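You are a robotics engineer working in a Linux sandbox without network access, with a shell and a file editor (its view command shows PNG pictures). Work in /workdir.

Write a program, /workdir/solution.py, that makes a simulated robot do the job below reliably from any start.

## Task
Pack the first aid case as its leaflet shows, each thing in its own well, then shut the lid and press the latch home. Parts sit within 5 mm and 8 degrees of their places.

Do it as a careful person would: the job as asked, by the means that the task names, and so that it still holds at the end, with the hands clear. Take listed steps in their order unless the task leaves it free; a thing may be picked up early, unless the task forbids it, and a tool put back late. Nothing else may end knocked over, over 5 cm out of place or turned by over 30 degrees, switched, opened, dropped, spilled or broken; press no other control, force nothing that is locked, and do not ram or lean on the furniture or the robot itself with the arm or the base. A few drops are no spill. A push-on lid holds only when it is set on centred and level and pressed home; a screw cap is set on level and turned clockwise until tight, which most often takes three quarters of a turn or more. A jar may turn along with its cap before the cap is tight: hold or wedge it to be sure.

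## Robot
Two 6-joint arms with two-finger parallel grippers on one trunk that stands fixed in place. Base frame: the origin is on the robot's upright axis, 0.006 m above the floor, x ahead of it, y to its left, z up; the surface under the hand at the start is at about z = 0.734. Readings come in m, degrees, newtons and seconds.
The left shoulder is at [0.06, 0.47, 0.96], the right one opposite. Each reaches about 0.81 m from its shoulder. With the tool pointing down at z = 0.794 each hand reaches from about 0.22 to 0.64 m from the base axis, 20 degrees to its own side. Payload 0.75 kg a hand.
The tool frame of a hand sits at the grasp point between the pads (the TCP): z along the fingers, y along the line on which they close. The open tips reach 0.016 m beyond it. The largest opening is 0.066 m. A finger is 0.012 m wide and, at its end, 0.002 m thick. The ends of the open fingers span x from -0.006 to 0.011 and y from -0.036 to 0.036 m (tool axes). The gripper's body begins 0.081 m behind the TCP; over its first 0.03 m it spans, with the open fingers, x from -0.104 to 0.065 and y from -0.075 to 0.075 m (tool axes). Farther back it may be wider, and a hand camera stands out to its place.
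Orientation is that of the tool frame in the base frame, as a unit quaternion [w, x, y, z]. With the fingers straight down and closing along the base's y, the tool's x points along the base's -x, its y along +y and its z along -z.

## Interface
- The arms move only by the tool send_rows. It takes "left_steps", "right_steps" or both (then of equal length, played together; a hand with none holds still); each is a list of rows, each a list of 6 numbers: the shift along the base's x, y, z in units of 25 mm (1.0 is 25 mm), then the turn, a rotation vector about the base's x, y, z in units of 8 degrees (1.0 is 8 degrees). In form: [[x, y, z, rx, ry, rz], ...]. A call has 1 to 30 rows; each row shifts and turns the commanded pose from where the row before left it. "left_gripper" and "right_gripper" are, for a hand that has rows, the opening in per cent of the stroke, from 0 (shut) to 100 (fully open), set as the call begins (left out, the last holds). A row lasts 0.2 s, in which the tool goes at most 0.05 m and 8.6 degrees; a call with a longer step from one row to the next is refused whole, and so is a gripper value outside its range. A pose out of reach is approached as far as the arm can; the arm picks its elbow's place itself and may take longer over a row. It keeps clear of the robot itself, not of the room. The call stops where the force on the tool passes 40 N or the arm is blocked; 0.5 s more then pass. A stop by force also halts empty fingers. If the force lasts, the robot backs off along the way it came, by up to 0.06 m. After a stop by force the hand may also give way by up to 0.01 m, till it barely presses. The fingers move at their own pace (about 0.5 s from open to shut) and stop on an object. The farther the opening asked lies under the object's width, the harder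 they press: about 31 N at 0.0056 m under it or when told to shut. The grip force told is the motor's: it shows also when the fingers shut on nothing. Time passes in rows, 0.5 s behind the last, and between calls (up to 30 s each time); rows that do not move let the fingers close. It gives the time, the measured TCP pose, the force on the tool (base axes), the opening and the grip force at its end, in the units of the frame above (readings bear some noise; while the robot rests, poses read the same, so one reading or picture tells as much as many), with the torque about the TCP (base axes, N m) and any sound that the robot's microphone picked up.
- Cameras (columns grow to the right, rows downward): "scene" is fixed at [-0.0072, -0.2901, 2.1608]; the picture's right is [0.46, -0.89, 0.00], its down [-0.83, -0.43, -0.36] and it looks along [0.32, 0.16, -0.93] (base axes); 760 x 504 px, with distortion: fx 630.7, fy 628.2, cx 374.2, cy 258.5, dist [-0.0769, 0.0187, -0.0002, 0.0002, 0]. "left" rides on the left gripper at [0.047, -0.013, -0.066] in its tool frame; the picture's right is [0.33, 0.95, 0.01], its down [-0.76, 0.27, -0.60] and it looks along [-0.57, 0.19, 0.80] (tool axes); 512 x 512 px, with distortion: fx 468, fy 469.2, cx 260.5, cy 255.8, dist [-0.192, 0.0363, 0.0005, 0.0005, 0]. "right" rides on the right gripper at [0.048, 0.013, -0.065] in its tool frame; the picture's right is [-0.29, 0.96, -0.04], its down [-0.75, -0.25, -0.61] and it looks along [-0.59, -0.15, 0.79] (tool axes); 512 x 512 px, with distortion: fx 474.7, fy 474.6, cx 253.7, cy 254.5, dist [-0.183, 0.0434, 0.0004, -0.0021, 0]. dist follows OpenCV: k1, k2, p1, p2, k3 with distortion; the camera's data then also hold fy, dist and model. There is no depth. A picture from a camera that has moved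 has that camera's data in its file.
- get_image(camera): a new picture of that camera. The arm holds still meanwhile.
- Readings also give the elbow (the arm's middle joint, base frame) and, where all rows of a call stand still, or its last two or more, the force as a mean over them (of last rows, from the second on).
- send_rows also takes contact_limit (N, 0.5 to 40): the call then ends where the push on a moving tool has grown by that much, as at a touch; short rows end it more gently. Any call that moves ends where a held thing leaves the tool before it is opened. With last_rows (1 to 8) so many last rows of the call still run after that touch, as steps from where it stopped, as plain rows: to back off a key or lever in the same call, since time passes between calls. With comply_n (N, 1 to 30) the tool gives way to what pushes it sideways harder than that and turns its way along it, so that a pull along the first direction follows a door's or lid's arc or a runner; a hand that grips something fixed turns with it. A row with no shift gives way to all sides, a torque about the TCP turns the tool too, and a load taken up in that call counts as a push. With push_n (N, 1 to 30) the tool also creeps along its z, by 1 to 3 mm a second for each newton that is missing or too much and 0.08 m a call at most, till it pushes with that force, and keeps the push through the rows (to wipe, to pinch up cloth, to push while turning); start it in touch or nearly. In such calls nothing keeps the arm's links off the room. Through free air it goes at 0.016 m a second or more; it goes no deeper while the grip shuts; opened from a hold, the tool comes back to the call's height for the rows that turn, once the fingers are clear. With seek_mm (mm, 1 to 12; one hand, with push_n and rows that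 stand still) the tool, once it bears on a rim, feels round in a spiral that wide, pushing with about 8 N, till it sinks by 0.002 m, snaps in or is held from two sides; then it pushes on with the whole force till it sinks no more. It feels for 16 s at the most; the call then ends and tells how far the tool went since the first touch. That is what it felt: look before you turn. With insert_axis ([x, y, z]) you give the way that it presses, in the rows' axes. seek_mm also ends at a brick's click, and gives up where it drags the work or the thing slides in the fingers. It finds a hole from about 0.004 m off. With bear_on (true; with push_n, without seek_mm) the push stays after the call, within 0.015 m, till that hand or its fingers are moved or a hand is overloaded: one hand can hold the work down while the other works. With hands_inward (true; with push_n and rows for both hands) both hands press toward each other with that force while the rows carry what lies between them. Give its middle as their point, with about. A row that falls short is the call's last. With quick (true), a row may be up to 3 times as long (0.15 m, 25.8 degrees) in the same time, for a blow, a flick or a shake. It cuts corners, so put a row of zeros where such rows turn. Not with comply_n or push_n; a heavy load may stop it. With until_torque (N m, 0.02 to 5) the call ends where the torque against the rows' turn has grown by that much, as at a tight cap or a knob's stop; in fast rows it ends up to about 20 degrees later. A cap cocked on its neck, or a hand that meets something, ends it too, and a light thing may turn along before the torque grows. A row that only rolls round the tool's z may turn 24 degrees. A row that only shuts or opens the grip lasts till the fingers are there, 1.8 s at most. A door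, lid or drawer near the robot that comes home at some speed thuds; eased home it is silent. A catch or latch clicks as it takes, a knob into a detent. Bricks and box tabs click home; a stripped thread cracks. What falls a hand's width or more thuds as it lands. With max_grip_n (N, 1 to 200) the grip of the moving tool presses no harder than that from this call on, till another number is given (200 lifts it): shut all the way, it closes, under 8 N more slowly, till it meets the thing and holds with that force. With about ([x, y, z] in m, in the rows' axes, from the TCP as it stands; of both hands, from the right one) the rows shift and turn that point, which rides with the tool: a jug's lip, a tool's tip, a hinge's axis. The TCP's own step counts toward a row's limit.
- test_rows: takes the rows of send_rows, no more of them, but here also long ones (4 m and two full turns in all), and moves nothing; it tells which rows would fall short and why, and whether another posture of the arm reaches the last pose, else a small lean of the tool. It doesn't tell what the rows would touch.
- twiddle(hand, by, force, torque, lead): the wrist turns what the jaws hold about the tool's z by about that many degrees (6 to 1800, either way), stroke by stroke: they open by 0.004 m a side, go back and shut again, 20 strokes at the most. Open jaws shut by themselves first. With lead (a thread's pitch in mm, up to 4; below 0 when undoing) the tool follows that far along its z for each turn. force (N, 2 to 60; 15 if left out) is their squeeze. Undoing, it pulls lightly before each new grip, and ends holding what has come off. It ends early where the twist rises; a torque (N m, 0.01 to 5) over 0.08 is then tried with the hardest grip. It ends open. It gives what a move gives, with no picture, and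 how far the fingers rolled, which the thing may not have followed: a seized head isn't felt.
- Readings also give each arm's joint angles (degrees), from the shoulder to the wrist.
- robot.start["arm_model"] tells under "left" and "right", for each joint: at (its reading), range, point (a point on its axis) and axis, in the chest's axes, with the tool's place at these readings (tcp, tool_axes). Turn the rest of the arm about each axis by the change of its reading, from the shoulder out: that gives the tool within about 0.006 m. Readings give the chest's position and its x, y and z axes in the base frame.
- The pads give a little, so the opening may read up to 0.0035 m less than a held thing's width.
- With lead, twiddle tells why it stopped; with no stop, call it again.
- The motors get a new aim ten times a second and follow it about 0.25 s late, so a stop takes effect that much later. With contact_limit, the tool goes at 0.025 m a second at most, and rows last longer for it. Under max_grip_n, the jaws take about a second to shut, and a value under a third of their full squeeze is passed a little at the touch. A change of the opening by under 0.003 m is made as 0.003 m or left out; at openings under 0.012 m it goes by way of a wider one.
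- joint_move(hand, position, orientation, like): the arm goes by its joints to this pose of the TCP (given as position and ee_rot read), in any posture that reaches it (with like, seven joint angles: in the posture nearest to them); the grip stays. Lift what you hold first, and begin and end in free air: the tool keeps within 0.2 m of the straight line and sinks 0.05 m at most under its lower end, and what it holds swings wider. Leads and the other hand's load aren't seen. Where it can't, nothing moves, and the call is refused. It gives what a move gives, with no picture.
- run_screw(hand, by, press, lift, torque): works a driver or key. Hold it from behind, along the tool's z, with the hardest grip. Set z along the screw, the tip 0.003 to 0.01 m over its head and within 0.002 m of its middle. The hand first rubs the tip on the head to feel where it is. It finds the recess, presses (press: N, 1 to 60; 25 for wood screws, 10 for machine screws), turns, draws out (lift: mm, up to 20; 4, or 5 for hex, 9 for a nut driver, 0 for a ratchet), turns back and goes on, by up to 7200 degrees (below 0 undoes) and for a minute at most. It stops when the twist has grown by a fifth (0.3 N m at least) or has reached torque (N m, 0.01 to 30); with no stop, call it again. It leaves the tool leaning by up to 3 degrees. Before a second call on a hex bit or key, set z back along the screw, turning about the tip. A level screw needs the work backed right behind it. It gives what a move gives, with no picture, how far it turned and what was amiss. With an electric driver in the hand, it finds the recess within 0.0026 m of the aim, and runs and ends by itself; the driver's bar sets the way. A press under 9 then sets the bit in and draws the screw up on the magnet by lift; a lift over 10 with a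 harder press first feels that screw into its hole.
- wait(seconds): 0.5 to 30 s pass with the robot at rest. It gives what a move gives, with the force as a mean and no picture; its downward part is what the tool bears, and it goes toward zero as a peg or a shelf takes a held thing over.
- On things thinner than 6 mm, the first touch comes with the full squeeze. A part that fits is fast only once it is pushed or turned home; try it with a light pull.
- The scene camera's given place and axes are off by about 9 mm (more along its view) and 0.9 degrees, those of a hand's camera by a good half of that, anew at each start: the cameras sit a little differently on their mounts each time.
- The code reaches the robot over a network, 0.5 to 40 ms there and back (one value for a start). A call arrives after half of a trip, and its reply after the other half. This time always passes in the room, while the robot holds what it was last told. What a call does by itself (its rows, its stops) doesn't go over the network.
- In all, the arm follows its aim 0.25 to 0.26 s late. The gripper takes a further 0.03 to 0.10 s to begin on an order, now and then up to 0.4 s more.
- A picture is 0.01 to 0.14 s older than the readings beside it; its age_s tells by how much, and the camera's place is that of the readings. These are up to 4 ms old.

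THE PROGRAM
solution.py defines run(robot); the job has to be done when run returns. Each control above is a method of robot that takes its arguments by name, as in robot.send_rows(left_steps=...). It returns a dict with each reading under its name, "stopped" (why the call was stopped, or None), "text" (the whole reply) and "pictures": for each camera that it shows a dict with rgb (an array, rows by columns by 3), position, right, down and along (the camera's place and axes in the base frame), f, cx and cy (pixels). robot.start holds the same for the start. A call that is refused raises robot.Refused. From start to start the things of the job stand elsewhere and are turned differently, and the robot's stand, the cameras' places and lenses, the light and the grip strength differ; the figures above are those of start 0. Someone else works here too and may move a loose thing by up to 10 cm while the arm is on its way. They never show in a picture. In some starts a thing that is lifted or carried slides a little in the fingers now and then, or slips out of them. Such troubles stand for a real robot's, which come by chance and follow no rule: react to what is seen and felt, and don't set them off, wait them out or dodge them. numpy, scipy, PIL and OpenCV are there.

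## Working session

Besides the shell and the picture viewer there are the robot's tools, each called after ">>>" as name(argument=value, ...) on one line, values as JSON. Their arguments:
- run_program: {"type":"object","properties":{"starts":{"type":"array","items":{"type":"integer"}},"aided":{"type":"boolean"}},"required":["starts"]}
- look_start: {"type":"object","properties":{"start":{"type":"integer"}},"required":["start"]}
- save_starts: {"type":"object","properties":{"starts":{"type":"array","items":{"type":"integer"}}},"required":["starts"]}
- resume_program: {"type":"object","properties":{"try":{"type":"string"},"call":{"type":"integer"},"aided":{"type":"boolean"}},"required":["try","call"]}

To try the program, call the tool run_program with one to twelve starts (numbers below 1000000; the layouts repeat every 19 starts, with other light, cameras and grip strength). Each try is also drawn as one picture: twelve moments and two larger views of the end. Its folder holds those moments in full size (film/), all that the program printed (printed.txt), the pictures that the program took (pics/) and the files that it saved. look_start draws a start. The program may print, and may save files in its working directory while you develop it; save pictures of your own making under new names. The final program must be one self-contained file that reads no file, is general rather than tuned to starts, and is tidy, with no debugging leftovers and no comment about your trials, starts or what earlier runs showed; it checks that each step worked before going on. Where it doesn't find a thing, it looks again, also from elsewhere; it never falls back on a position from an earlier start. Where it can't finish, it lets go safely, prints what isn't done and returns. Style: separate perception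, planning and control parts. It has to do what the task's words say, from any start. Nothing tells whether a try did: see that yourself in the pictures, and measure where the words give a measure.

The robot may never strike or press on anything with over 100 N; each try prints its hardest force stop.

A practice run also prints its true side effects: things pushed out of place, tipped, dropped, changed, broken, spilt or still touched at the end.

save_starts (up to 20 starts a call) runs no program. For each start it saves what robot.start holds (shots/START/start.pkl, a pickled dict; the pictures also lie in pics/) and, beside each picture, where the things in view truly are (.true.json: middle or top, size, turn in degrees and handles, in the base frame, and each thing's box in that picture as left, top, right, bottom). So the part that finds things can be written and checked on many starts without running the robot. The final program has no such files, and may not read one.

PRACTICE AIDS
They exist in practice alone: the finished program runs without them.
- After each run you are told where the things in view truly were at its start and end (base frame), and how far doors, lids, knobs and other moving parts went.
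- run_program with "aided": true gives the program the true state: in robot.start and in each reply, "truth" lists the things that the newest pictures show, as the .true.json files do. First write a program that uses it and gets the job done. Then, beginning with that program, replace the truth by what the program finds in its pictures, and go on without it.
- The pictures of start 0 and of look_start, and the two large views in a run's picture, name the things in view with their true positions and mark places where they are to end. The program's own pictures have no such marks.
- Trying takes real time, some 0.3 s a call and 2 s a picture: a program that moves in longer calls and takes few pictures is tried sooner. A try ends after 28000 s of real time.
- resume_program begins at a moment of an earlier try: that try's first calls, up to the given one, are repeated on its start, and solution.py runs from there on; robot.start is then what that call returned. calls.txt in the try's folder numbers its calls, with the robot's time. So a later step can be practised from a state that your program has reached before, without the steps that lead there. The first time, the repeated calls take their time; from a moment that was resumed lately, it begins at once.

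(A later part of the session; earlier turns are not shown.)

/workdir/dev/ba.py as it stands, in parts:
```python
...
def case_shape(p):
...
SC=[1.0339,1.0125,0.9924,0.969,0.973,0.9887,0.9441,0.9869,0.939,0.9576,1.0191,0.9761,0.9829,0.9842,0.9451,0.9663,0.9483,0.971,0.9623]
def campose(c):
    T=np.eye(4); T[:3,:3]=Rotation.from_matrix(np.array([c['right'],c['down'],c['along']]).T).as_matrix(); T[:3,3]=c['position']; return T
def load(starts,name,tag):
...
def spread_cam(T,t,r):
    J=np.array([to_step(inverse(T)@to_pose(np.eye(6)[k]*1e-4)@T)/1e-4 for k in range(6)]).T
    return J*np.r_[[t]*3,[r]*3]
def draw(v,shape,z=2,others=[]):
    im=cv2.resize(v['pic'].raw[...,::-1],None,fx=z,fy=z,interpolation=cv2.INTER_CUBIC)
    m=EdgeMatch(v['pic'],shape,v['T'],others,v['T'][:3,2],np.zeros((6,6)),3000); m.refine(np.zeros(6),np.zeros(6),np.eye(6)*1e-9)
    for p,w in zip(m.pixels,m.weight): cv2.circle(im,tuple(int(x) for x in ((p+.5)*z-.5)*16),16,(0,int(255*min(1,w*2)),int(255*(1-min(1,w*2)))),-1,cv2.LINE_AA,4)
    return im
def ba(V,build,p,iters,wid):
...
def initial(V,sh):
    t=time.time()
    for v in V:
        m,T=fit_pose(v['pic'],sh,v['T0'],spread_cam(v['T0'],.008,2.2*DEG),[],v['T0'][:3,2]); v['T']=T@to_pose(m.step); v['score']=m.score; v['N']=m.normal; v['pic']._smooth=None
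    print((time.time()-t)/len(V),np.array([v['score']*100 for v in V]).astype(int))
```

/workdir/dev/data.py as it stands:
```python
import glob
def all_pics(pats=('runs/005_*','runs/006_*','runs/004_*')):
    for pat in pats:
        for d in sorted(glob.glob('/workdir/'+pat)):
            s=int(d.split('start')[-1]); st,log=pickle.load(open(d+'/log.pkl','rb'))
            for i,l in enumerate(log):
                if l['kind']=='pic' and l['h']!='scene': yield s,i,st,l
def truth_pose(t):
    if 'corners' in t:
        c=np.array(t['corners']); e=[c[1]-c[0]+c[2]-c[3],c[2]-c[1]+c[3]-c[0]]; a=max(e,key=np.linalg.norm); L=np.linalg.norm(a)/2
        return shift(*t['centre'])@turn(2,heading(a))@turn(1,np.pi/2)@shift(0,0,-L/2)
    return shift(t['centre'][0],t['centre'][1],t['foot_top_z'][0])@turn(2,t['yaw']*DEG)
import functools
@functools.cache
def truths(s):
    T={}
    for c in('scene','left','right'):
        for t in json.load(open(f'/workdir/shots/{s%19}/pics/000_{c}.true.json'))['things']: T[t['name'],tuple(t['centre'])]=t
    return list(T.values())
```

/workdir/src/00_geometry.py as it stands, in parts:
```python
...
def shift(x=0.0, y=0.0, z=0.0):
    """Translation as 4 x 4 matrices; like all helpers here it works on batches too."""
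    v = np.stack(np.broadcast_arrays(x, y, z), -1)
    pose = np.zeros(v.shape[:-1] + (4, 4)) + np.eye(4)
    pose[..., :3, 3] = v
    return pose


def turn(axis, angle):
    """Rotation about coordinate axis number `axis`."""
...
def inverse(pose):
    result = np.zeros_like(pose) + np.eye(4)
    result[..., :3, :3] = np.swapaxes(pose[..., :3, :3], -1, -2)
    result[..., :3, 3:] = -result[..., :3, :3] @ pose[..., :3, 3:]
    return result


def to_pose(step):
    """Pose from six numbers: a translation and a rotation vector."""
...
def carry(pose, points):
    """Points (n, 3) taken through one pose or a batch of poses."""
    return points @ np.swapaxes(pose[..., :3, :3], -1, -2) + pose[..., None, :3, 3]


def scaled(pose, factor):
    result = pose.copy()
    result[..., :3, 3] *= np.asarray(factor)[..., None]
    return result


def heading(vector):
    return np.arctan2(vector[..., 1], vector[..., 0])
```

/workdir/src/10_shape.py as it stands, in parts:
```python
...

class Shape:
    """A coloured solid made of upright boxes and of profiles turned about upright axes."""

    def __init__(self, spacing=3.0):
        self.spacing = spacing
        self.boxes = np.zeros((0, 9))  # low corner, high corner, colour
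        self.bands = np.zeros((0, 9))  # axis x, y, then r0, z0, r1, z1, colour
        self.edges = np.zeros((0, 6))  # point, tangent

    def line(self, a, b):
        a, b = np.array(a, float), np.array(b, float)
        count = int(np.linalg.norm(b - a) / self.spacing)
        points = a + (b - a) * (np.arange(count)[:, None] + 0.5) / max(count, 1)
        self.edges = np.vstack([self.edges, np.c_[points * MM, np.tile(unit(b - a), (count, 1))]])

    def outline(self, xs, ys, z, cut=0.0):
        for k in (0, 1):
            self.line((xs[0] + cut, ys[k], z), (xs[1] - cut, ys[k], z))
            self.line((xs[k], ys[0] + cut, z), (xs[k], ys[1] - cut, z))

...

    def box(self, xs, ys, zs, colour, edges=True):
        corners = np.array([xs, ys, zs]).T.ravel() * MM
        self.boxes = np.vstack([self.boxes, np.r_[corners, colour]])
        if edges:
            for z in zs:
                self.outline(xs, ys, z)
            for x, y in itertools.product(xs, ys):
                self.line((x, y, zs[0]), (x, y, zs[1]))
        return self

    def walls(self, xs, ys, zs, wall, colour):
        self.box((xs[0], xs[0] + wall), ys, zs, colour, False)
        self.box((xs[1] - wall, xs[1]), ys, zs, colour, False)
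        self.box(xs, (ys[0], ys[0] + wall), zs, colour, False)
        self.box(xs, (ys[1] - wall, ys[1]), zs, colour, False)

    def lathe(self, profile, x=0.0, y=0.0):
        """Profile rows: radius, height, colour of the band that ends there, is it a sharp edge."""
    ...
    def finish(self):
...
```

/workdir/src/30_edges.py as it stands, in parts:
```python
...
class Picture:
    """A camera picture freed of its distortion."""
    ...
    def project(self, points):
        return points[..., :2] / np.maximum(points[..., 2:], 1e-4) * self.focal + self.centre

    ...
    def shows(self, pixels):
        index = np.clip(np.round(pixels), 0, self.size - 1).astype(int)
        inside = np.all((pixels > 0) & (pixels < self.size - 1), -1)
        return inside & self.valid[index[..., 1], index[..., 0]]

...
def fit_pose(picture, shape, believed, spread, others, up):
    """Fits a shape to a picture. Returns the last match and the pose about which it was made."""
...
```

View /workdir/tmp/w.png

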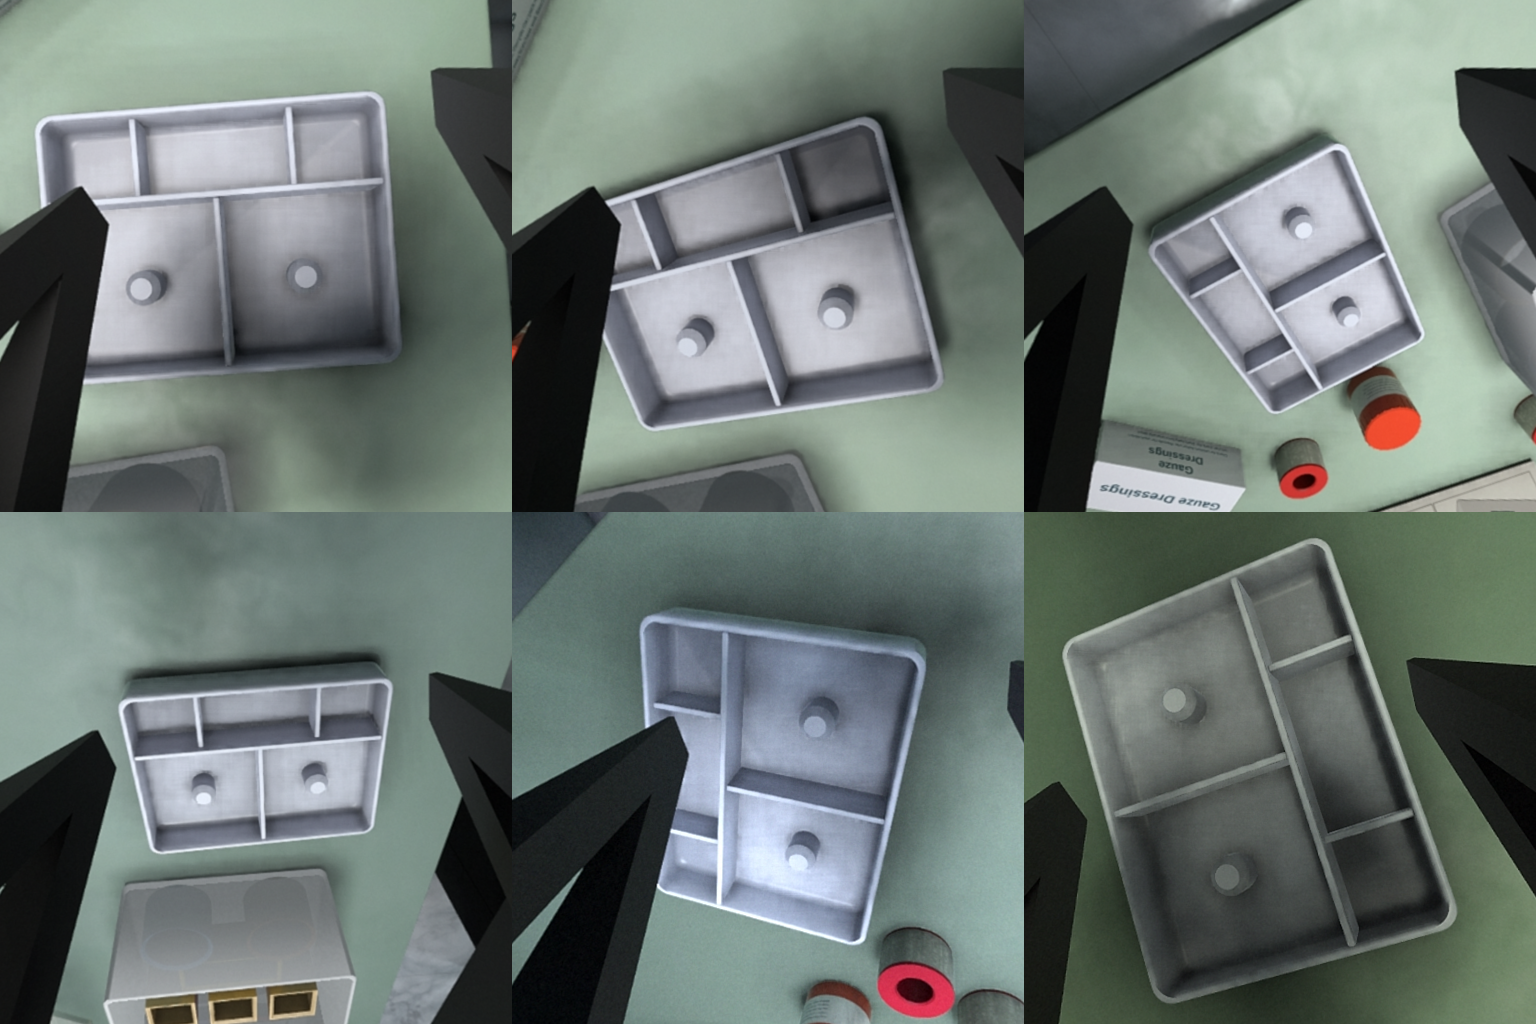

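View /workdir/tmp/v.png

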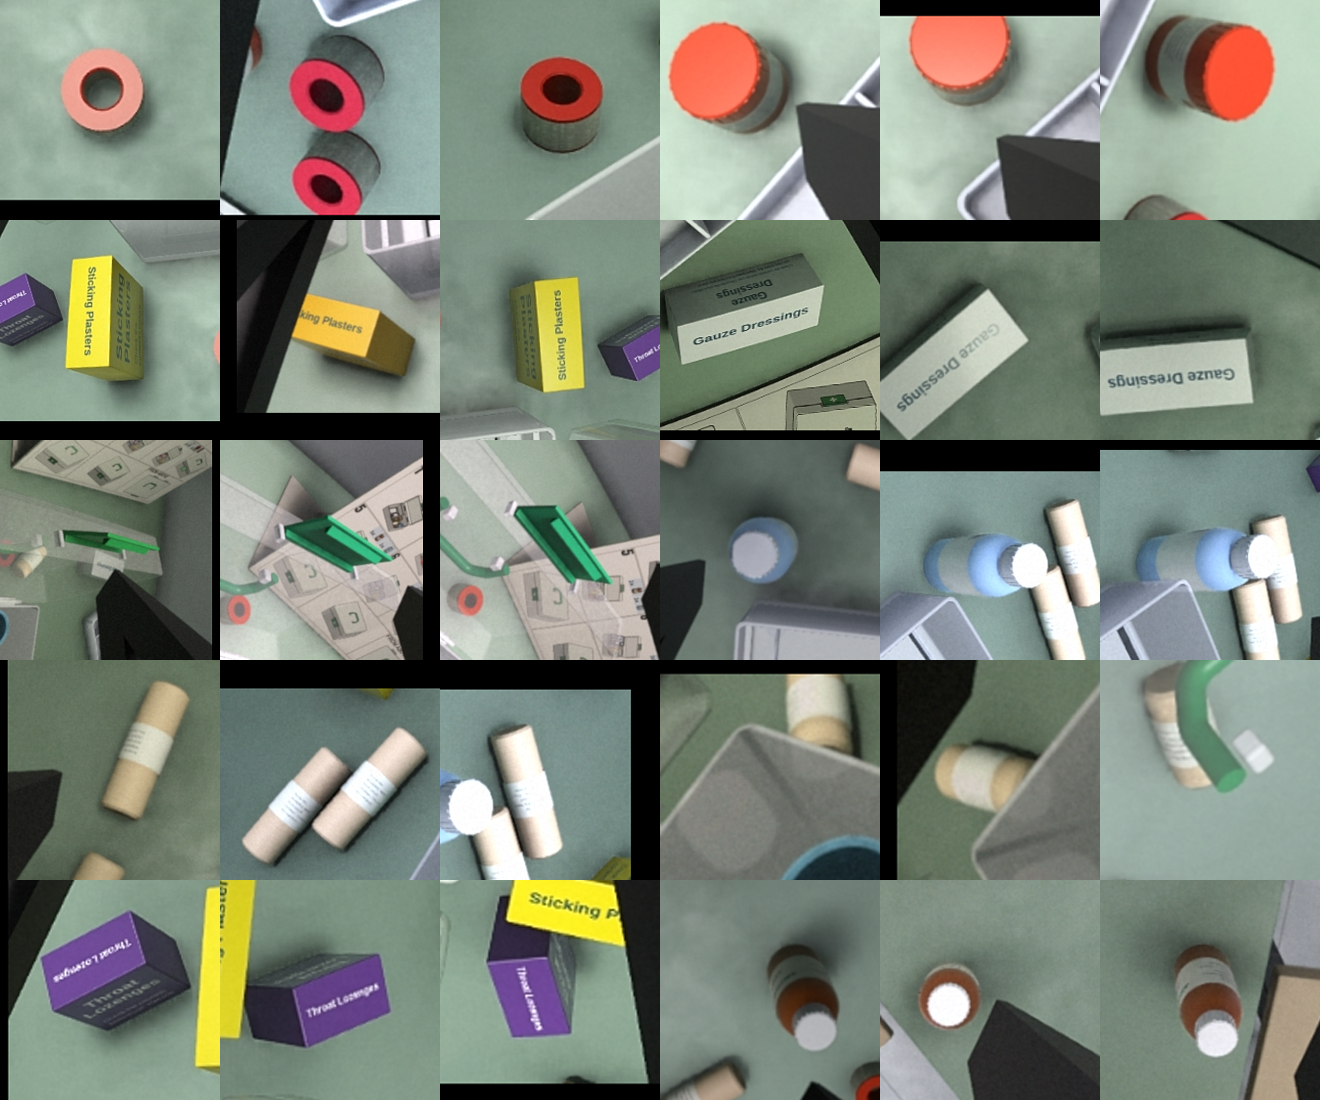

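```bash
cd /workdir && cat > tmp/a.py <<'E'
exec(open('dev/ba.py').read()); exec(open('dev/data.py').read())
V=load((1,9,11,18),'lift out tray','tray')
def tray(p):
    g=type('g',(),p); s=Shape(); C=(215,213,225); a=59.6
    s.box((-a,a),(-g.b,g.b),(0,g.f),C,False); s.walls((-a,a),(-g.b,g.b),(0,27.6),g.w,C)
    s.outline((-a,a),(-g.b,g.b),27.6,8.01); s.outline((-a+g.w,a-g.w),(-g.b+g.w,g.b-g.w),27.6,6.01)
    s.outline((-a+g.i,a-g.i),(-g.b+g.i,g.b-g.i),g.z0,8.01)
    s.box((g.x0,g.x1),(-g.b+g.w,g.b-g.w),(g.f,g.z1),C)
    s.box((-a+g.w,g.x0),(-g.r,g.r),(g.f,g.z2),C)
    for k in(-1,1):
        s.box((g.x1,a-g.w),(k*g.y-g.r,k*g.y+g.r),(g.f,g.z3),C)
        s.lathe([(g.pr,g.f,C,1),(g.pr,g.pz0,C,1),(g.pr1,g.pz,C,1),(0,g.pz,C,0)],g.px,k*g.py)
    return s.finish()
p=dict(b=76.85,f=2,w=2,i=0,z0=0,x0=20,x1=22,z1=24,z2=22,z3=20,r=1,y=36,pr=8,pz0=16,pr1=4.5,pz=21,px=-19,py=38)
initial(V,tray(p)); V=[v for v in V if v['score']>.25]
p=ba(V,tray,p,14,[3]*5+[2]*4+[1.2]*5)
cv2.imwrite('tmp/v.png',np.hstack([draw(V[k],tray(p),1.4) for k in (1,14)]))
E
OMP_NUM_THREADS=1 python3 tmp/a.py
```

```text
0.12965211272239685 [58 51 47 55 59 53 50 51 54 56 60 42 38 42 29 31 34 35 36 43 36 39 34 35]
0 0.578 3.35 z0; 1 0.610 3.33 z0; 2 0.621 0.87 z0; 3 0.625 2.55 z0; 4 0.621 0.61 z0; 5 0.599 0.79 f; 6 0.603 0.88 z0; 7 0.606 0.34 z0; 8 0.607 0.04 i; 9 0.582 0.63 z0; 10 0.582 1.12 z0; 11 0.584 0.76 z0; 12 0.585 0.62 z0; 13 0.583 1.16 z0; 
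 {'b': 76.96, 'f': 4.28, 'w': 2.53, 'i': 1.07, 'z0': -7.97, 'x0': 19.11, 'x1': 21.52, 'z1': 27.71, 'z2': 25.66, 'z3': 23.67, 'r': 1.18, 'y': 35.1, 'pr': 8.01, 'pz0': 17.31, 'pr1': 4.9, 'pz': 21.23, 'px': -19.74, 'py': 37.59}
```

View /workdir/tmp/v.png

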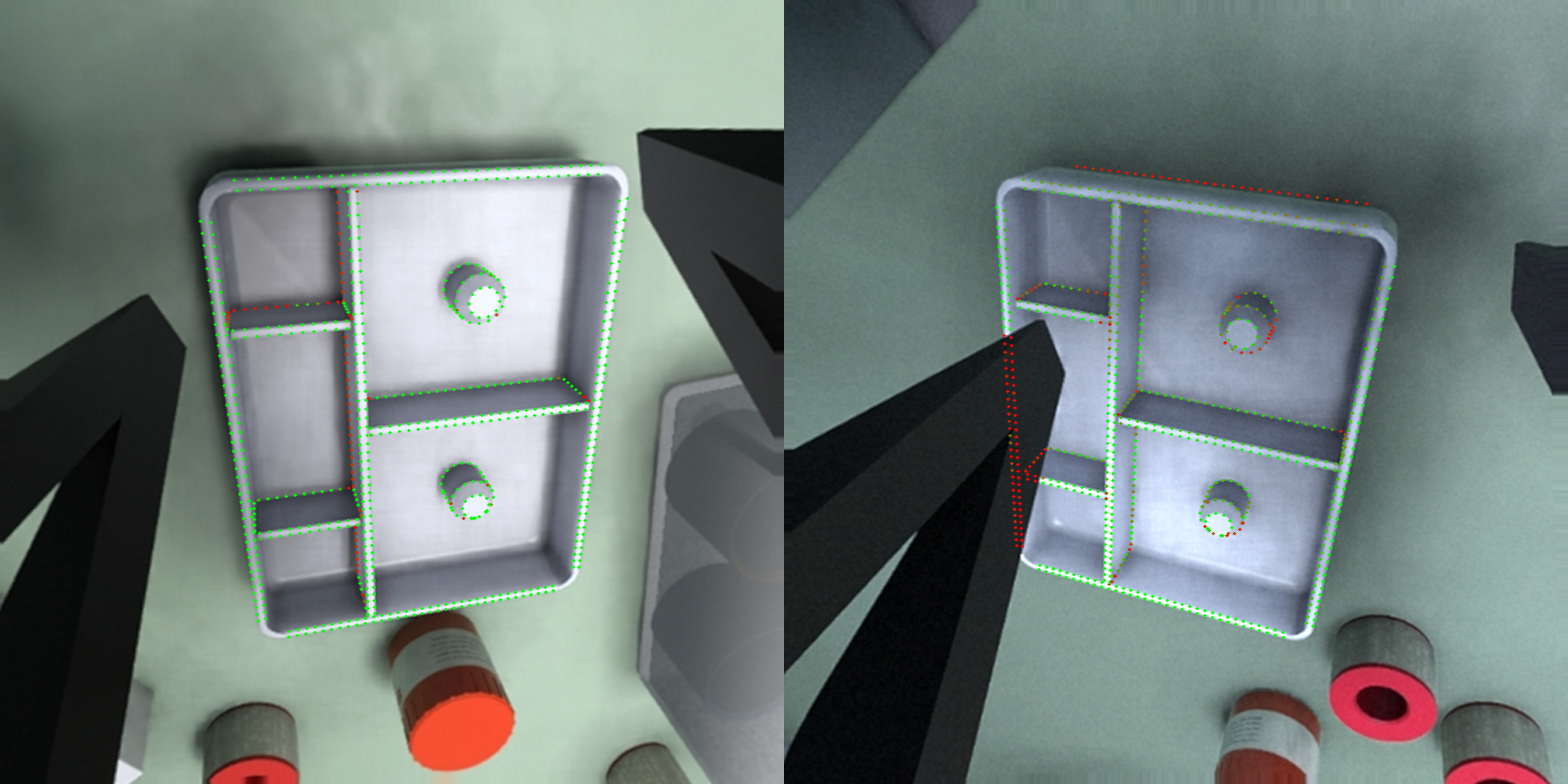

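```bash
cd /workdir
cat > tmp/a.py <<'E'
exec(open('dev/ba.py').read()); exec(open('dev/data.py').read())
sh=case_shape(json.load(open('tmp/case.json')))
V=[]
for s,i,st,l in all_pics(('runs/006_*','runs/005_*')):
    if l['tag'] not in('survey','lid'): continue
    t=[t for t in truths(s) if t['name']=='first aid case'][0]; B=truth_pose(t); T=scaled(inverse(campose(l['pic']))@B,1/SC[s%19])
    P=Picture(l['pic']); u=P.project(carry(T,np.array([[0,0,.05],[0,.14,.22]])))
    if not P.shows(u).all(): continue
    m,T=fit_pose(P,sh,T,spread_cam(T,.008,2.2*DEG),[],T[:3,2]); T=T@to_pose(m.step); P._smooth=None
    e=inverse(T)[:3,3]; print(len(V),s,i,l['tag'],round(m.score,2),e.round(2)); V.append((P,T))
pickle.dump([(P.raw,P.focal,P.centre,T) for P,T in V],open('tmp/lid.pkl','wb'))
E
OMP_NUM_THREADS=1 python3 tmp/a.py
```

```text
0 19 3 survey 0.35 [0.24 0.33 0.51]
1 19 11 survey 0.5 [ 0.08 -0.2   0.62]
2 19 12 survey 0.37 [0.06 0.15 0.61]
3 19 15 survey 0.05 [0.02 0.35 0.65]
4 21 3 survey 0.66 [ 0.11 -0.24  0.51]
5 21 6 survey 0.6 [ 0.19 -0.19  0.52]
6 21 9 survey 0.64 [ 0.04 -0.3   0.56]
7 21 12 survey 0.66 [-0.09 -0.05  0.62]
8 21 15 survey 0.58 [ 0.11 -0.    0.65]
9 23 2 survey 0.46 [-0.16  0.51  0.55]
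10 23 3 survey 0.45 [-0.55 -0.15  0.54]
11 23 8 survey 0.45 [-0.26  0.48  0.59]
12 23 11 survey 0.63 [-0.09  0.24  0.65]
13 23 12 survey 0.52 [-0.28 -0.07  0.65]
14 23 14 survey 0.41 [0.03 0.41 0.68]
15 25 3 survey 0.48 [ 0.1  -0.33  0.55]
16 25 9 survey 0.47 [ 0.03 -0.39  0.6 ]
17 25 12 survey 0.47 [-0.07 -0.12  0.66]
18 25 15 survey 0.42 [ 0.14 -0.1   0.69]
19 27 2 survey 0.56 [-0.52  0.14  0.56]
20 27 3 survey 0.39 [-0.14 -0.53  0.57]
21 27 11 survey 0.63 [-0.24  0.11  0.65]
22 27 14 survey 0.56 [-0.32  0.31  0.68]
23 29 2 survey 0.45 [-0.43  0.34  0.51]
24 29 8 survey 0.47 [-0.48  0.26  0.54]
25 29 11 survey 0.52 [-0.23  0.16  0.61]
26 31 2 survey 0.44 [-0.53 -0.31  0.55]
27 31 3 survey 0.64 [ 0.18 -0.34  0.54]
28 31 9 survey 0.64 [ 0.1  -0.38  0.58]
29 31 12 survey 0.54 [ 0.01 -0.11  0.65]
30 31 15 survey 0.51 [ 0.22 -0.09  0.68]
31 32 2 survey 0.58 [ 0.37 -0.34  0.53]
32 32 3 survey 0.57 [0.38 0.38 0.53]
33 32 9 survey 0.59 [0.43 0.31 0.57]
34 32 12 survey 0.61 [0.17 0.2  0.63]
35 35 2 survey 0.49 [-0.36  0.45  0.57]
36 35 3 survey 0.38 [-0.41 -0.31  0.56]
37 35 8 survey 0.51 [-0.43  0.38  0.61]
38 35 11 survey 0.56 [-0.16  0.25  0.67]
39 36 2 survey 0.4 [0.39 0.53 0.54]
40 36 3 survey 0.49 [-0.34  0.39  0.56]
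41 36 9 survey 0.46 [-0.28  0.47  0.6 ]
42 36 11 survey 0.48 [0.23 0.3  0.64]
43 36 12 survey 0.55 [-0.12  0.24  0.66]
44 1 66 lid 0.63 [-0.13 -0.03  0.46]
45 1 68 lid 0.6 [-0.26  0.03  0.47]
46 1 70 lid 0.4 [-0.18  0.02  0.49]
47 1 72 lid 0.53 [-0.22  0.05  0.44]
48 11 65 lid 0.57 [ 0.05 -0.21  0.37]
49 11 67 lid 0.54 [-0.13 -0.13  0.45]
50 11 69 lid 0.61 [-0.07 -0.17  0.37]
51 11 71 lid 0.39 [ 0.04 -0.13  0.46]
52 18 65 lid 0.56 [-0.27  0.13  0.42]
53 18 67 lid 0.57 [-0.24  0.14  0.42]
54 18 69 lid 0.61 [-0.23  0.03  0.44]
55 9 66 lid 0.63 [-0.12 -0.15  0.35]
56 9 68 lid 0.46 [-0.28  0.07  0.45]
57 9 70 lid 0.63 [-0.32  0.02  0.33]
58 9 72 lid 0.45 [-0.28  0.06  0.43]
```

```bash
cd /workdir && cat > tmp/b.py <<'E'
exec(open('dev/ba.py').read())
V=pickle.load(open('tmp/lid.pkl','rb'))
L=shift(0,.0833,.0953)@turn(0,-110*DEG)
LA=L@shift(0,-.169,.011)@turn(0,-70*DEG)
def box(im,f,T,xs,ys,zs,c):
    P=np.array(list(itertools.product(xs,ys,zs)))*MM; u=f(carry(T,P))
    for i in range(8):
        for b in(1,2,4):
            if not i&b: cv2.line(im,tuple((u[i]*16).astype(int)),tuple((u[i|b]*16).astype(int)),c,1,cv2.LINE_AA,4)
out=[]
for k in (52,57,49,24,10,40):
    raw,fo,ce,T=V[k]; m=carry(T@L,np.array([[0,-.10,.015]]))[0]; c=m[:2]/m[2]*fo+ce; z=560/(fo/m[2]*.31)
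    im=cv2.warpAffine(raw[...,::-1],np.array([[1/z,0,c[0]-280/z],[0,1/z,c[1]-280/z]]),(560,560),flags=cv2.WARP_INVERSE_MAP|cv2.INTER_CUBIC)
    f=lambda p:(p[:,:2]/p[:,2:]*fo+ce-c)*z+280
    box(im,f,T@L,(-133,133),(-164.4,-2.2),(-2,34),(0,0,255))
    box(im,f,T@LA,(-35,35),(-3,0),(-33,2),(255,0,0))
    out.append(im)
cv2.imwrite('tmp/v.png',np.vstack([np.hstack(out[:3]),np.hstack(out[3:])]))
E
OMP_NUM_THREADS=1 python3 tmp/b.py
```

```text
(no output)
```

View /workdir/tmp/v.png

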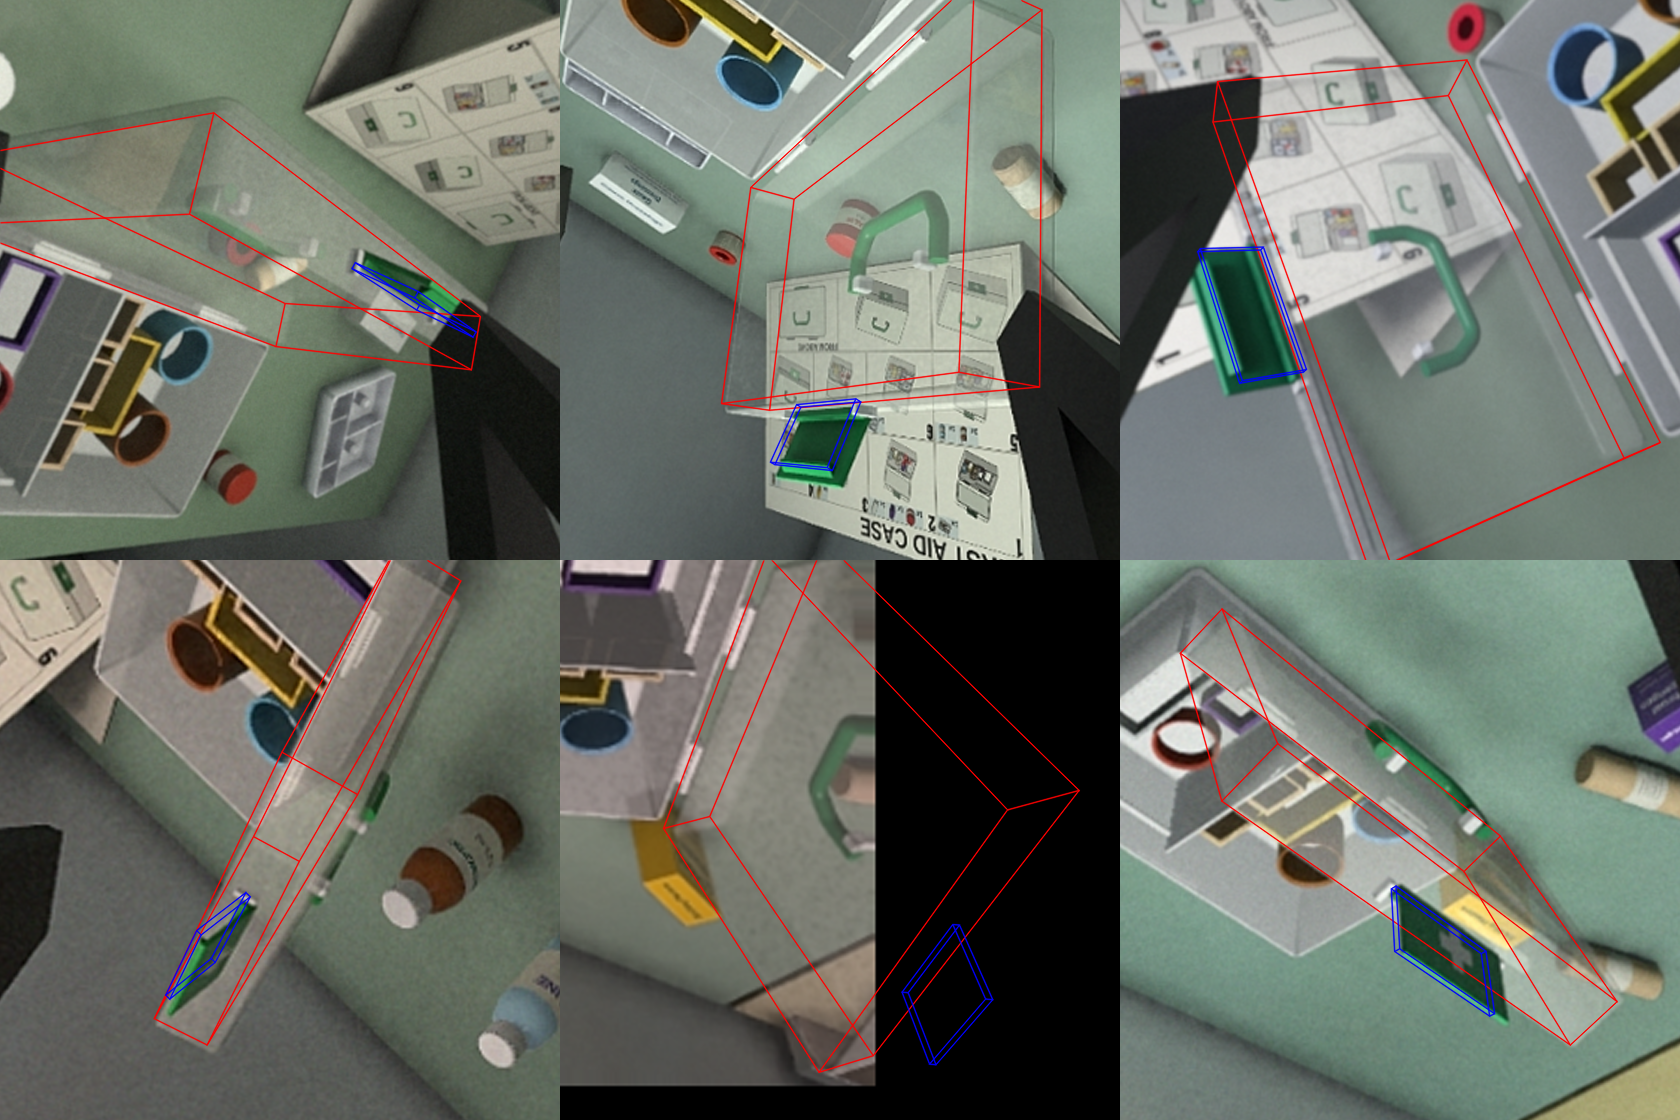

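```bash
cd /workdir && python3 - <<'E'
s=open('src/10_shape.py').read()
s=s.replace('''    """A coloured solid made of upright boxes and of profiles turned about upright axes."""
''','''    """A coloured solid made of upright boxes and of profiles turned about upright axes.

    Boxes, bands and edges serve the cameras; the coarser blocks serve to keep clear of it.
    """
''')
s=s.replace('''        self.edges = np.zeros((0, 6))  # point, tangent
''','''        self.edges = np.zeros((0, 6))  # point, tangent
        self.blocks = np.zeros((0, 8))  # middle, half size, radius of the corners, wall if hollow

    def block(self, xs, ys, zs, wall=0.0, radius=0.0):
        extent = np.array([xs, ys, zs], float)
        row = np.r_[extent.mean(1), np.ptp(extent, axis=1) / 2, radius, wall] * MM
        self.blocks = np.vstack([self.blocks, row])
        return self

    def post(self, x, y, r, zs, wall=0.0):
        return self.block((x - r, x + r), (y - r, y + r), zs, wall, r)
''')
s=s.replace('''    def box(self, xs, ys, zs, colour, edges=True):
        corners = np.array([xs, ys, zs]).T.ravel() * MM
        self.boxes = np.vstack([self.boxes, np.r_[corners, colour]])
        if edges:
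            for z in zs:
                self.outline(xs, ys, z)
            for x, y in itertools.product(xs, ys):
                self.line((x, y, zs[0]), (x, y, zs[1]))
        return self

    def walls(self, xs, ys, zs, wall, colour):
        self.box((xs[0], xs[0] + wall), ys, zs, colour, False)
        self.box((xs[1] - wall, xs[1]), ys, zs, colour, False)
        self.box(xs, (ys[0], ys[0] + wall), zs, colour, False)
        self.box(xs, (ys[1] - wall, ys[1]), zs, colour, False)
''','''    def faces(self, xs, ys, zs, colour):
        self.boxes = np.vstack([self.boxes, np.r_[np.array([xs, ys, zs]).T.ravel() * MM, colour]])

    def frame(self, xs, ys, zs):
        for z in zs:
            self.outline(xs, ys, z)
        for x, y in itertools.product(xs, ys):
            self.line((x, y, zs[0]), (x, y, zs[1]))

    def box(self, xs, ys, zs, colour):
        self.faces(xs, ys, zs, colour)
        self.frame(xs, ys, zs)
        return self.block(xs, ys, zs)

    def walls(self, xs, ys, zs, wall, colour):
        self.faces((xs[0], xs[0] + wall), ys, zs, colour)
        self.faces((xs[1] - wall, xs[1]), ys, zs, colour)
        self.faces(xs, (ys[0], ys[0] + wall), zs, colour)
        self.faces(xs, (ys[1] - wall, ys[1]), zs, colour)
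        return self.block(xs, ys, zs, wall)

    def tub(self, x, y, height, floor, colour):
        """An open box with thin walls; its corners are rounded, so only its rim gives edges."""
        self.faces((-x, x), (-y, y), (0, floor), colour)
        self.outline((-x, x), (-y, y), height, 8)
        self.outline((WALL - x, x - WALL), (WALL - y, y - WALL), height, 6)
        return self.walls((-x, x), (-y, y), (0, height), WALL, colour).block((-x, x), (-y, y), (0, floor))
''')
s=s.replace('''

class Shape:''','''
WALL = 2.45
TABLE, WHITE, GREY, LILAC = (150, 178, 158), (240, 240, 240), (205, 205, 205), (218, 216, 230)
BEIGE, YELLOW, PURPLE, BLUE = (220, 194, 150), (222, 195, 50), (134, 91, 175), (112, 164, 205)
BROWN, RED, GREEN, PAPER = (165, 100, 40), (215, 70, 55), (45, 150, 85), (232, 226, 212)


class Shape:''',1)
open('src/10_shape.py','w').write(s)
E
cat > src/15_robot.py <<'E'
HANDS = ("left", "right")
SHOULDER = {"left": np.array([0.06, 0.47, 0.96]), "right": np.array([0.06, -0.47, 0.96])}
MIRROR = {"left": np.array([-1, 1, 1, -1, 1, -1]), "right": np.ones(6)}
ELBOW, FOREARM, WRIST = (0.05955, 0.0, 0.3), 0.3, 0.1998
LOWEST = np.array([-100, -70, 28, -160, 14, -171]) * DEG
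HIGHEST = np.array([100, 68, 165, 160, 122, 171]) * DEG
AXES = (2, 1, 1, 2, 1, 2)
MASSES = ((1, 0.80, (0.012, 0, 0.207)), (2, 0.79, (0, 0, 0.106)), (3, 0.32, (0, 0, -0.049)),
          (4, 0.41, (0.01, 0, 0.047)), (5, 0.72, (-0.01, 0, -0.1)))  # link, kg, centre
STROKE = 0.066
PAD = np.array([2.5, 0, 6]) * MM  # the middle of the pads in the tool frame
DOWN = np.diag([-1.0, 1, -1, 1])
# Cross-sections of a finger: tool z, half its width, its inner and outer face from the pad.
FINGER = np.array([(-72, 20, 6, 28), (-52, 20, 6, 28), (-45, 29, 5, 28), (-35, 23, 4, 25),
                   (-20, 17, 3, 18), (0, 10, 1, 8), (16, 5, 0, 2)])
PALM = (Shape().block((-21, 21), (-75, 75), (-97, -72)).block((-31, 31), (-75, 75), (-104, -90))
        .block((-32, 32), (-36, 36), (-215, -97)).block((-106, -25), (-22, 22), (-135, -96))
        .block((25, 66), (-28, 28), (-115, -88)))
LIMBS = {1: Shape().block((-45, 100), (-60, 60), (0, 345)), 2: Shape().block((-42, 42), (-48, 48), (-40, 330))}


def link_frames(hand, q):
    """The frames of the six links at joint angles q; the last one is the tool's."""
    before = (SHOULDER[hand], (0, 0, 0), ELBOW, (0, 0, FOREARM), (0, 0, 0), (0, 0, WRIST))
    frames = [np.eye(4)]
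    for joint, (offset, axis) in enumerate(zip(before, AXES)):
        frames.append(frames[-1] @ shift(*offset) @ turn(axis, q[..., joint]))
    return np.stack(frames[1:], -3)


def tool_pose(hand, q):
    return link_frames(hand, q)[..., 5, :, :]


def solve_joints(hand, pose):
    """Joint angles, elbow up, for tool poses; out of reach the elbow comes out straight."""
    wrist = pose[..., :3, 3] - WRIST * pose[..., :3, 2] - SHOULDER[hand]
    upper, crank = np.linalg.norm(ELBOW), np.arctan2(ELBOW[0], ELBOW[2])
    span = np.linalg.norm(wrist, axis=-1)
    rise = np.arccos(np.clip((upper ** 2 + span ** 2 - FOREARM ** 2) / (2 * upper * span), -1, 1))
    bend = np.arccos(np.clip((span ** 2 - upper ** 2 - FOREARM ** 2) / (2 * upper * FOREARM), -1, 1))
    waist, lean = heading(wrist), np.arccos(wrist[..., 2] / span) - rise
    rest = turn(1, -lean - bend) @ turn(2, -waist) @ pose
    return np.stack([waist, lean - crank, bend + crank, heading(rest[..., :3, 2]),
                     np.arccos(np.clip(rest[..., 2, 2], -1, 1)),
                     np.arctan2(rest[..., 2, 1], -rest[..., 2, 0])], -1)


def weight_torques(hand, q):
    frames, torques = link_frames(hand, q), np.zeros(q.shape)
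    for link, mass, centre in MASSES:
        place = carry(frames[..., link, :, :], np.array([centre]))[..., 0, :]
        for joint in range(link + 1):
            moment = np.cross(place - frames[..., joint, :3, 3], -9.81 * mass * Z)
            torques[..., joint] += (moment * frames[..., joint, :3, AXES[joint]]).sum(-1)
    return torques


def finger_points(side, opening, heights):
    """Points (height, 5, 3) along the four long edges and the back of a finger."""
    half, inner, outer = (np.interp(heights, FINGER[:, 0], FINGER[:, k]) * MM for k in (1, 2, 3))
    rows = [np.c_[PAD[0] + k * half, side * (opening / 2 + face), np.asarray(heights) * MM]
            for k, face in ((-1, inner), (1, inner), (-1, outer), (0, outer), (1, outer))]
    return np.stack(rows, 1)


def spheres_in(shape, radius):
    """Rows of centre and radius that fill the blocks of a shape."""
    rows = []
    for block in shape.blocks:
        inner = np.maximum(block[3:6] - 0.75 * radius, 0)
        grid = [middle + np.linspace(-half, half, int(np.ceil(half / (0.75 * radius))) + 1)
                for middle, half in zip(block[:3], inner)]
        rows += [(*centre, radius) for centre in itertools.product(*grid)]
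    return np.array(rows)


E
cat > src/20_things.py <<'E'
@dataclass
class Grasps:
    """Tool poses in a thing's frame, with the width gripped and how poor a hold each gives."""
    poses: np.ndarray
    widths: np.ndarray
    costs: np.ndarray

    @classmethod
    def around(cls, shape, contacts, tilts):
        """From contacts (frame with y across the jaws, width, cost), tilted about that y."""
        rows = [(frame @ turn(1, tilt * DEG) @ DOWN @ shift(*-PAD), width * MM, cost)
                for frame, width, cost in contacts for tilt in tilts]
        poses, widths, costs = (np.array(column) for column in zip(*rows))
        points = carry(inverse(poses), shape.edges[::3, :3])
        behind = points[..., 2] < np.where(points[..., 0] > 0.03, -0.05, -0.064)
        clear = ~np.any(behind & (points[..., 0] < 0.07) & (points[..., 0] > -0.03), 1)
        return cls(poses[clear], widths[clear], costs[clear])


@dataclass(eq=False)
class Kind:
    name: str
    shape: Shape
    rests: list = field(default_factory=lambda: [np.eye(4)])  # on a level top, the usual one first
    symmetry: np.ndarray = field(default_factory=lambda: np.eye(4)[None])
    grasps: Grasps = None
    squeeze: float = 20.0
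    round: bool = False


def carton(name, size, colour):
    x, y, z = np.array(size) / 2
    shape = Shape(2.0).box((-x, x), (-y, y), (-z, z), colour).finish()
    contacts = []
    for facing, width, length in ((turn(2, np.pi / 2), 2 * x, y), (np.eye(4), 2 * y, x)):
        for along in np.linspace(10 - length, length - 10, 1 + 2 * int(length / 18)) if width < 55 else ():
            for depth, cost in ((5, 0.8), (10, 0.2), (17, 0.0)):
                contacts.append((facing @ shift(along * MM, 0, (z - depth) * MM), width,
                                 cost + (along / 40) ** 2 + (width > 48)))
    rests = [shift(z=z * MM), shift(z=x * MM) @ turn(1, np.pi / 2), shift(z=y * MM) @ turn(0, np.pi / 2)]
    return Kind(name, shape, rests, turn(2, np.array([0, np.pi])),
                Grasps.around(shape, contacts, np.arange(-70, 71, 5)), squeeze=8.0)


def cylinder(name, profile, posts, holds, lies=False, either_end=False):
    """A round thing; `posts` enclose it, `holds` are heights to grip at, with width and cost."""
    shape = Shape(2.0).lathe(profile)
    for radius, heights in posts:
        shape.post(0, 0, radius, heights)
    shape.finish()
    rests = [shift(z=shape.half[2]), shift(z=shape.half[0]) @ turn(1, np.pi / 2)]
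    symmetry = turn(2, np.arange(0, 360, 10) * DEG)
    if either_end:
        symmetry = np.concatenate([symmetry, DOWN @ symmetry])
    contacts = [(shift(z=height * MM), width, cost) for height, width, cost in holds]
    return Kind(name, shape, rests[::-1] if lies else rests, symmetry,
                Grasps.around(shape, contacts, np.arange(-90, 91, 7.5)), round=True)


def bottle(name, colour):
    profile = [(0, -58.6, colour, 0), (20, -58.6, colour, 0), (22, -56, colour, 1), (22, -42, colour, 1),
               (22, 5, GREY, 1), (22, 16, colour, 0), (19, 28, colour, 0), (11, 38, colour, 0),
               (11, 42, colour, 0), (13, 42, WHITE, 1), (13, 58.6, WHITE, 1), (0, 58.6, WHITE, 0)]
    return cylinder(name, profile, [(22.2, (-58.6, 30)), (13, (30, 58.6))], [(49, 26, 0.0)])


def bandage(name, radius, half, band, holds):
    profile = [(0, -half, BEIGE, 0), (radius - 0.5, -half, BEIGE, 1), (radius, -band, BEIGE, 1),
               (radius, band, WHITE, 1), (radius - 0.5, half, BEIGE, 1), (0, half, BEIGE, 0)]
    return cylinder(name, profile, [(radius, (-half, half))],
                    [(height, 2 * radius, cost) for height, cost in holds], lies=True, either_end=True)


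def pot():
    profile = [(0, -22.2, RED, 0), (20, -22.2, RED, 1), (20, -13, RED, 1), (20, 5, GREY, 1),
               (20, 10, RED, 0), (20.5, 10, RED, 0), (20.5, 22.2, RED, 1), (0, 22.2, RED, 0)]
    return cylinder("red balm pot", profile, [(20.7, (-22.2, 22.2))], [(17, 41.4, 0.3), (13, 41.4, 0.0)])


def reel():
    profile = [(9.8, -13.3, RED, 1), (19.2, -13.3, RED, 1), (19.2, 12, GREY, 0), (19.2, 13.3, RED, 1),
               (9.8, 13.3, RED, 1), (9.8, -13.3, BROWN, 0)]
    return cylinder("plaster tape reel", profile, [(19.2, (-13.3, 13.3))], [(7, 38.4, 0.3), (3, 38.4, 0.0)])


def tray():
    shape = Shape().tub(59.6, 76.9, 27.6, 3, LILAC).box((19.1, 21.5), (-74.4, 74.4), (3, 27.6), LILAC)
    shape.box((-57.1, 19.1), (-1.2, 1.2), (3, 25.6), LILAC)
    peg = [(7.9, 3, LILAC, 1), (7.9, 17.2, LILAC, 1), (4.9, 21.1, LILAC, 1), (0, 21.1, LILAC, 0)]
    for side in (-1, 1):
        shape.box((21.5, 57.1), (35.1 * side - 1.2, 35.1 * side + 1.2), (3, 23.6), LILAC)
        shape.lathe(peg, -19.7, 37.6 * side).post(-19.7, 37.6 * side, 7.9, (3, 21.1))
    contacts = [(shift(x * MM, 0, 19 * MM), WALL, abs(x) / 15) for x in (0, -12, -24)]
    contacts += [(shift(20.3 * MM, y * MM, 19 * MM) @ turn(2, np.pi / 2), WALL, 1.5) for y in (-18, 18)]
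    contacts += [(frame @ turn(2, np.pi), width, cost) for frame, width, cost in contacts]
    return Kind("lift out tray", shape.finish(), squeeze=200.0,
                grasps=Grasps.around(shape, contacts, np.arange(-55, 56, 5)))


def case():
    shape = Shape().tub(133, 81.1, RIM, FLOOR, WHITE).box((-7.75, -5.1), (-78.7, 78.7), (FLOOR, 76.1), WHITE)
    for ys in ((-78.7, -73.9), (73.9, 78.7)):
        shape.faces((-130, -7.8), ys, (58.7, LEDGE), WHITE)
        shape.block((-130, -7.8), ys, (58.7, LEDGE)).outline((-130, -7.8), ys, LEDGE)
    wells = [(16.75, y, 20, 20, 47.7, BEIGE) for y in (-51.35, 0, 51.35)]
    wells += [(57.3, 0, 19.5, 41.7, 37.6, YELLOW), (-36.6, 32.6, 19.45, 30.3, 18.7, PURPLE),
              (-91.8, 0, 27.35, 58.9, 18.7, GREY)]
    for x, y, a, b, top, colour in wells:
        shape.walls((x - a, x + a), (y - b, y + b), (FLOOR, top), 3.2, colour)
        shape.frame((x - a, x + a), (y - b, y + b), (FLOOR, top))
        for z in (FLOOR, top - 1.6):
            shape.outline((x - a + 3.2, x + a - 3.2), (y - b + 3.2, y + b - 3.2), z)
    rings = [(103.75, 39.5, 26.3, 42.7, BLUE), (103.75, -39.5, 26.3, 42.7, BROWN), (-36.6, -34.6, 25, 18.7, RED)]
    for x, y, r, top, colour in rings:
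        profile = [(r, FLOOR, colour, 1), (r, top, colour, 1), (r - 1.5, top, colour, 0),
                   (r - 2.9, top - 2, colour, 1), (r - 2.9, FLOOR, colour, 1)]
        shape.lathe(profile, x, y).post(x, y, r, (FLOOR, top), 2.9)
    return Kind("first aid case", shape.finish())


FLOOR, LEDGE, RIM = 4.0, 61.6, 93.05
HINGE, LATCH_PIVOT = shift(0, 83.3 * MM, 97.8 * MM), shift(0, -169 * MM, 11 * MM)
LID = Shape().block((-133, 133), (-166, -2), (-3, 41)).block((-56, 56), (-92, -35), (41, 56))
LATCH = Shape().box((-38, 38), (-3, 0), (-45, 2), GREEN).finish()
CASE, TRAY, POT, REEL = case(), tray(), pot(), reel()
WHITE_CARTON = carton("white dressing carton", (45.4, 108.5, 35.5), WHITE)
PURPLE_CARTON = carton("purple lozenge carton", (29.6, 51.3, 49.3), PURPLE)
YELLOW_CARTON = carton("yellow plaster carton", (29.6, 73.9, 76.9), YELLOW)
SALINE, ANTISEPTIC = bottle("small saline bottle", (150, 190, 225)), bottle("small antiseptic bottle", BROWN)
LONG_BANDAGE = bandage("long crepe bandage", 14.1, 48.7, 16, [(39, 0.4), (32, 0.1), (22, 0.0)])
SHORT_BANDAGE = bandage("short crepe bandage", 13.0, 29.4, 13, [(0, 0.0), (12, 0.2), (20, 0.6)])


@dataclass(eq=False)
class Seat:
    """Where a thing belongs in its holder, and the ways in which it may be let go there."""
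    kind: Kind
    holder: Kind
    foot: tuple  # the middle of its underside
    depth: float  # how far its well or peg guides it
    leans: tuple = ()  # degrees that it may still lean when let go
    gaps: tuple = (0,)  # how far above the bottom it may be let go
    rest: int = 0
    facing: float = 0.0

    @property
    def pose(self):
        return shift(*np.array(self.foot) * MM) @ turn(2, self.facing) @ self.kind.rests[self.rest]

    def releases(self):
        """Poses in the holder and their costs."""
        tips = [(0, 0)] + list(itertools.product(self.leans, np.arange(0, 360, 45 if self.kind.round else 90)))
        foot, rows = shift(*np.array(self.foot) * MM), []
        for (lean, towards), gap in itertools.product(tips, self.gaps):
            tip = turn(2, towards * DEG) @ turn(1, lean * DEG) @ turn(2, -towards * DEG)
            pose = foot @ tip @ inverse(foot) @ self.pose
            sunk = [carry(p, self.kind.shape.edges[:, :3])[:, 2].min() for p in (self.pose, pose)]
            if gap * MM + 2 * (sunk[0] - sunk[1]) <= max(0.72 * self.depth, gap) * MM:
                rows.append((shift(z=gap * MM + sunk[0] - sunk[1]) @ pose, 0.2 * lean + 0.1 * gap))
        return (np.array(column) for column in zip(*rows))


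# The leaflet's steps in their order; within a step the order is free.
STEPS = (
    [Seat(WHITE_CARTON, CASE, (-91.8, 0, FLOOR), 14.7, (4, 8, 10, 12, 13.4)),
     Seat(PURPLE_CARTON, CASE, (-36.6, 32.6, FLOOR), 14.7, (4, 8)),
     Seat(POT, CASE, (-36.6, -34.6, FLOOR), 14.7, (4, 8))],
    [Seat(YELLOW_CARTON, CASE, (57.3, 0, FLOOR), 33.6, (3,), (2, 10, 18))],
    [Seat(LONG_BANDAGE, CASE, (16.75, y, FLOOR), 43.7, (), (2, 12, 24), rest=1) for y in (51.35, 0, -51.35)],
    [Seat(SALINE, CASE, (103.75, 39.5, FLOOR), 38.7, (), (1, 10)),
     Seat(ANTISEPTIC, CASE, (103.75, -39.5, FLOOR), 38.7, (), (1, 10))],
    [Seat(TRAY, CASE, (-69.2, 0, LEDGE), RIM - LEDGE)],
    [Seat(SHORT_BANDAGE, TRAY, (39.3, 0, 3), 24.6, (), (0, 4, 8), facing=np.pi / 2),
     Seat(REEL, TRAY, (-19.7, 37.6, 3), 18.1, (), (1, 6)), Seat(REEL, TRAY, (-19.7, -37.6, 3), 18.1, (), (1, 6))],
)


E
cat > dev/lib.py <<'E'
import sys,os,pickle,time,json,glob,functools
os.environ['OMP_NUM_THREADS']=os.environ['OPENBLAS_NUM_THREADS']='1'
for _f in sorted(glob.glob('/workdir/src/*.py')): exec(compile(open(_f).read(),_f,'exec'))
np.set_printoptions(suppress=True,linewidth=200,precision=3)
SC=[1.0339,1.0125,0.9924,0.969,0.973,0.9887,0.9441,0.9869,0.939,0.9576,1.0191,0.9761,0.9829,0.9842,0.9451,0.9663,0.9483,0.971,0.9623]
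exec(open('/workdir/dev/data.py').read())
E
time python3 -c "
exec(open('dev/lib.py').read())
for st in STEPS:
    for s in st: p,c=s.releases(); print(s.kind.name,len(s.kind.grasps.poses),len(s.kind.symmetry),len(p))
print([len(truths(s)) for s in range(19)])"
```

```text
white dressing carton 525 2 13
purple lozenge carton 348 2 9
red balm pot 50 36 17
yellow plaster carton 422 2 15
long crepe bandage 75 72 3
long crepe bandage 75 72 3
long crepe bandage 75 72 3
small saline bottle 25 36 2
small antiseptic bottle 25 36 2
lift out tray 214 1 1
short crepe bandage 75 72 3
plaster tape reel 50 36 2
plaster tape reel 50 36 2
[16, 16, 16, 16, 16, 16, 16, 16, 16, 16, 16, 16, 16, 16, 16, 15, 16, 16, 16]
real	0m0.358s
user	0m0.314s
sys	0m0.024s
```

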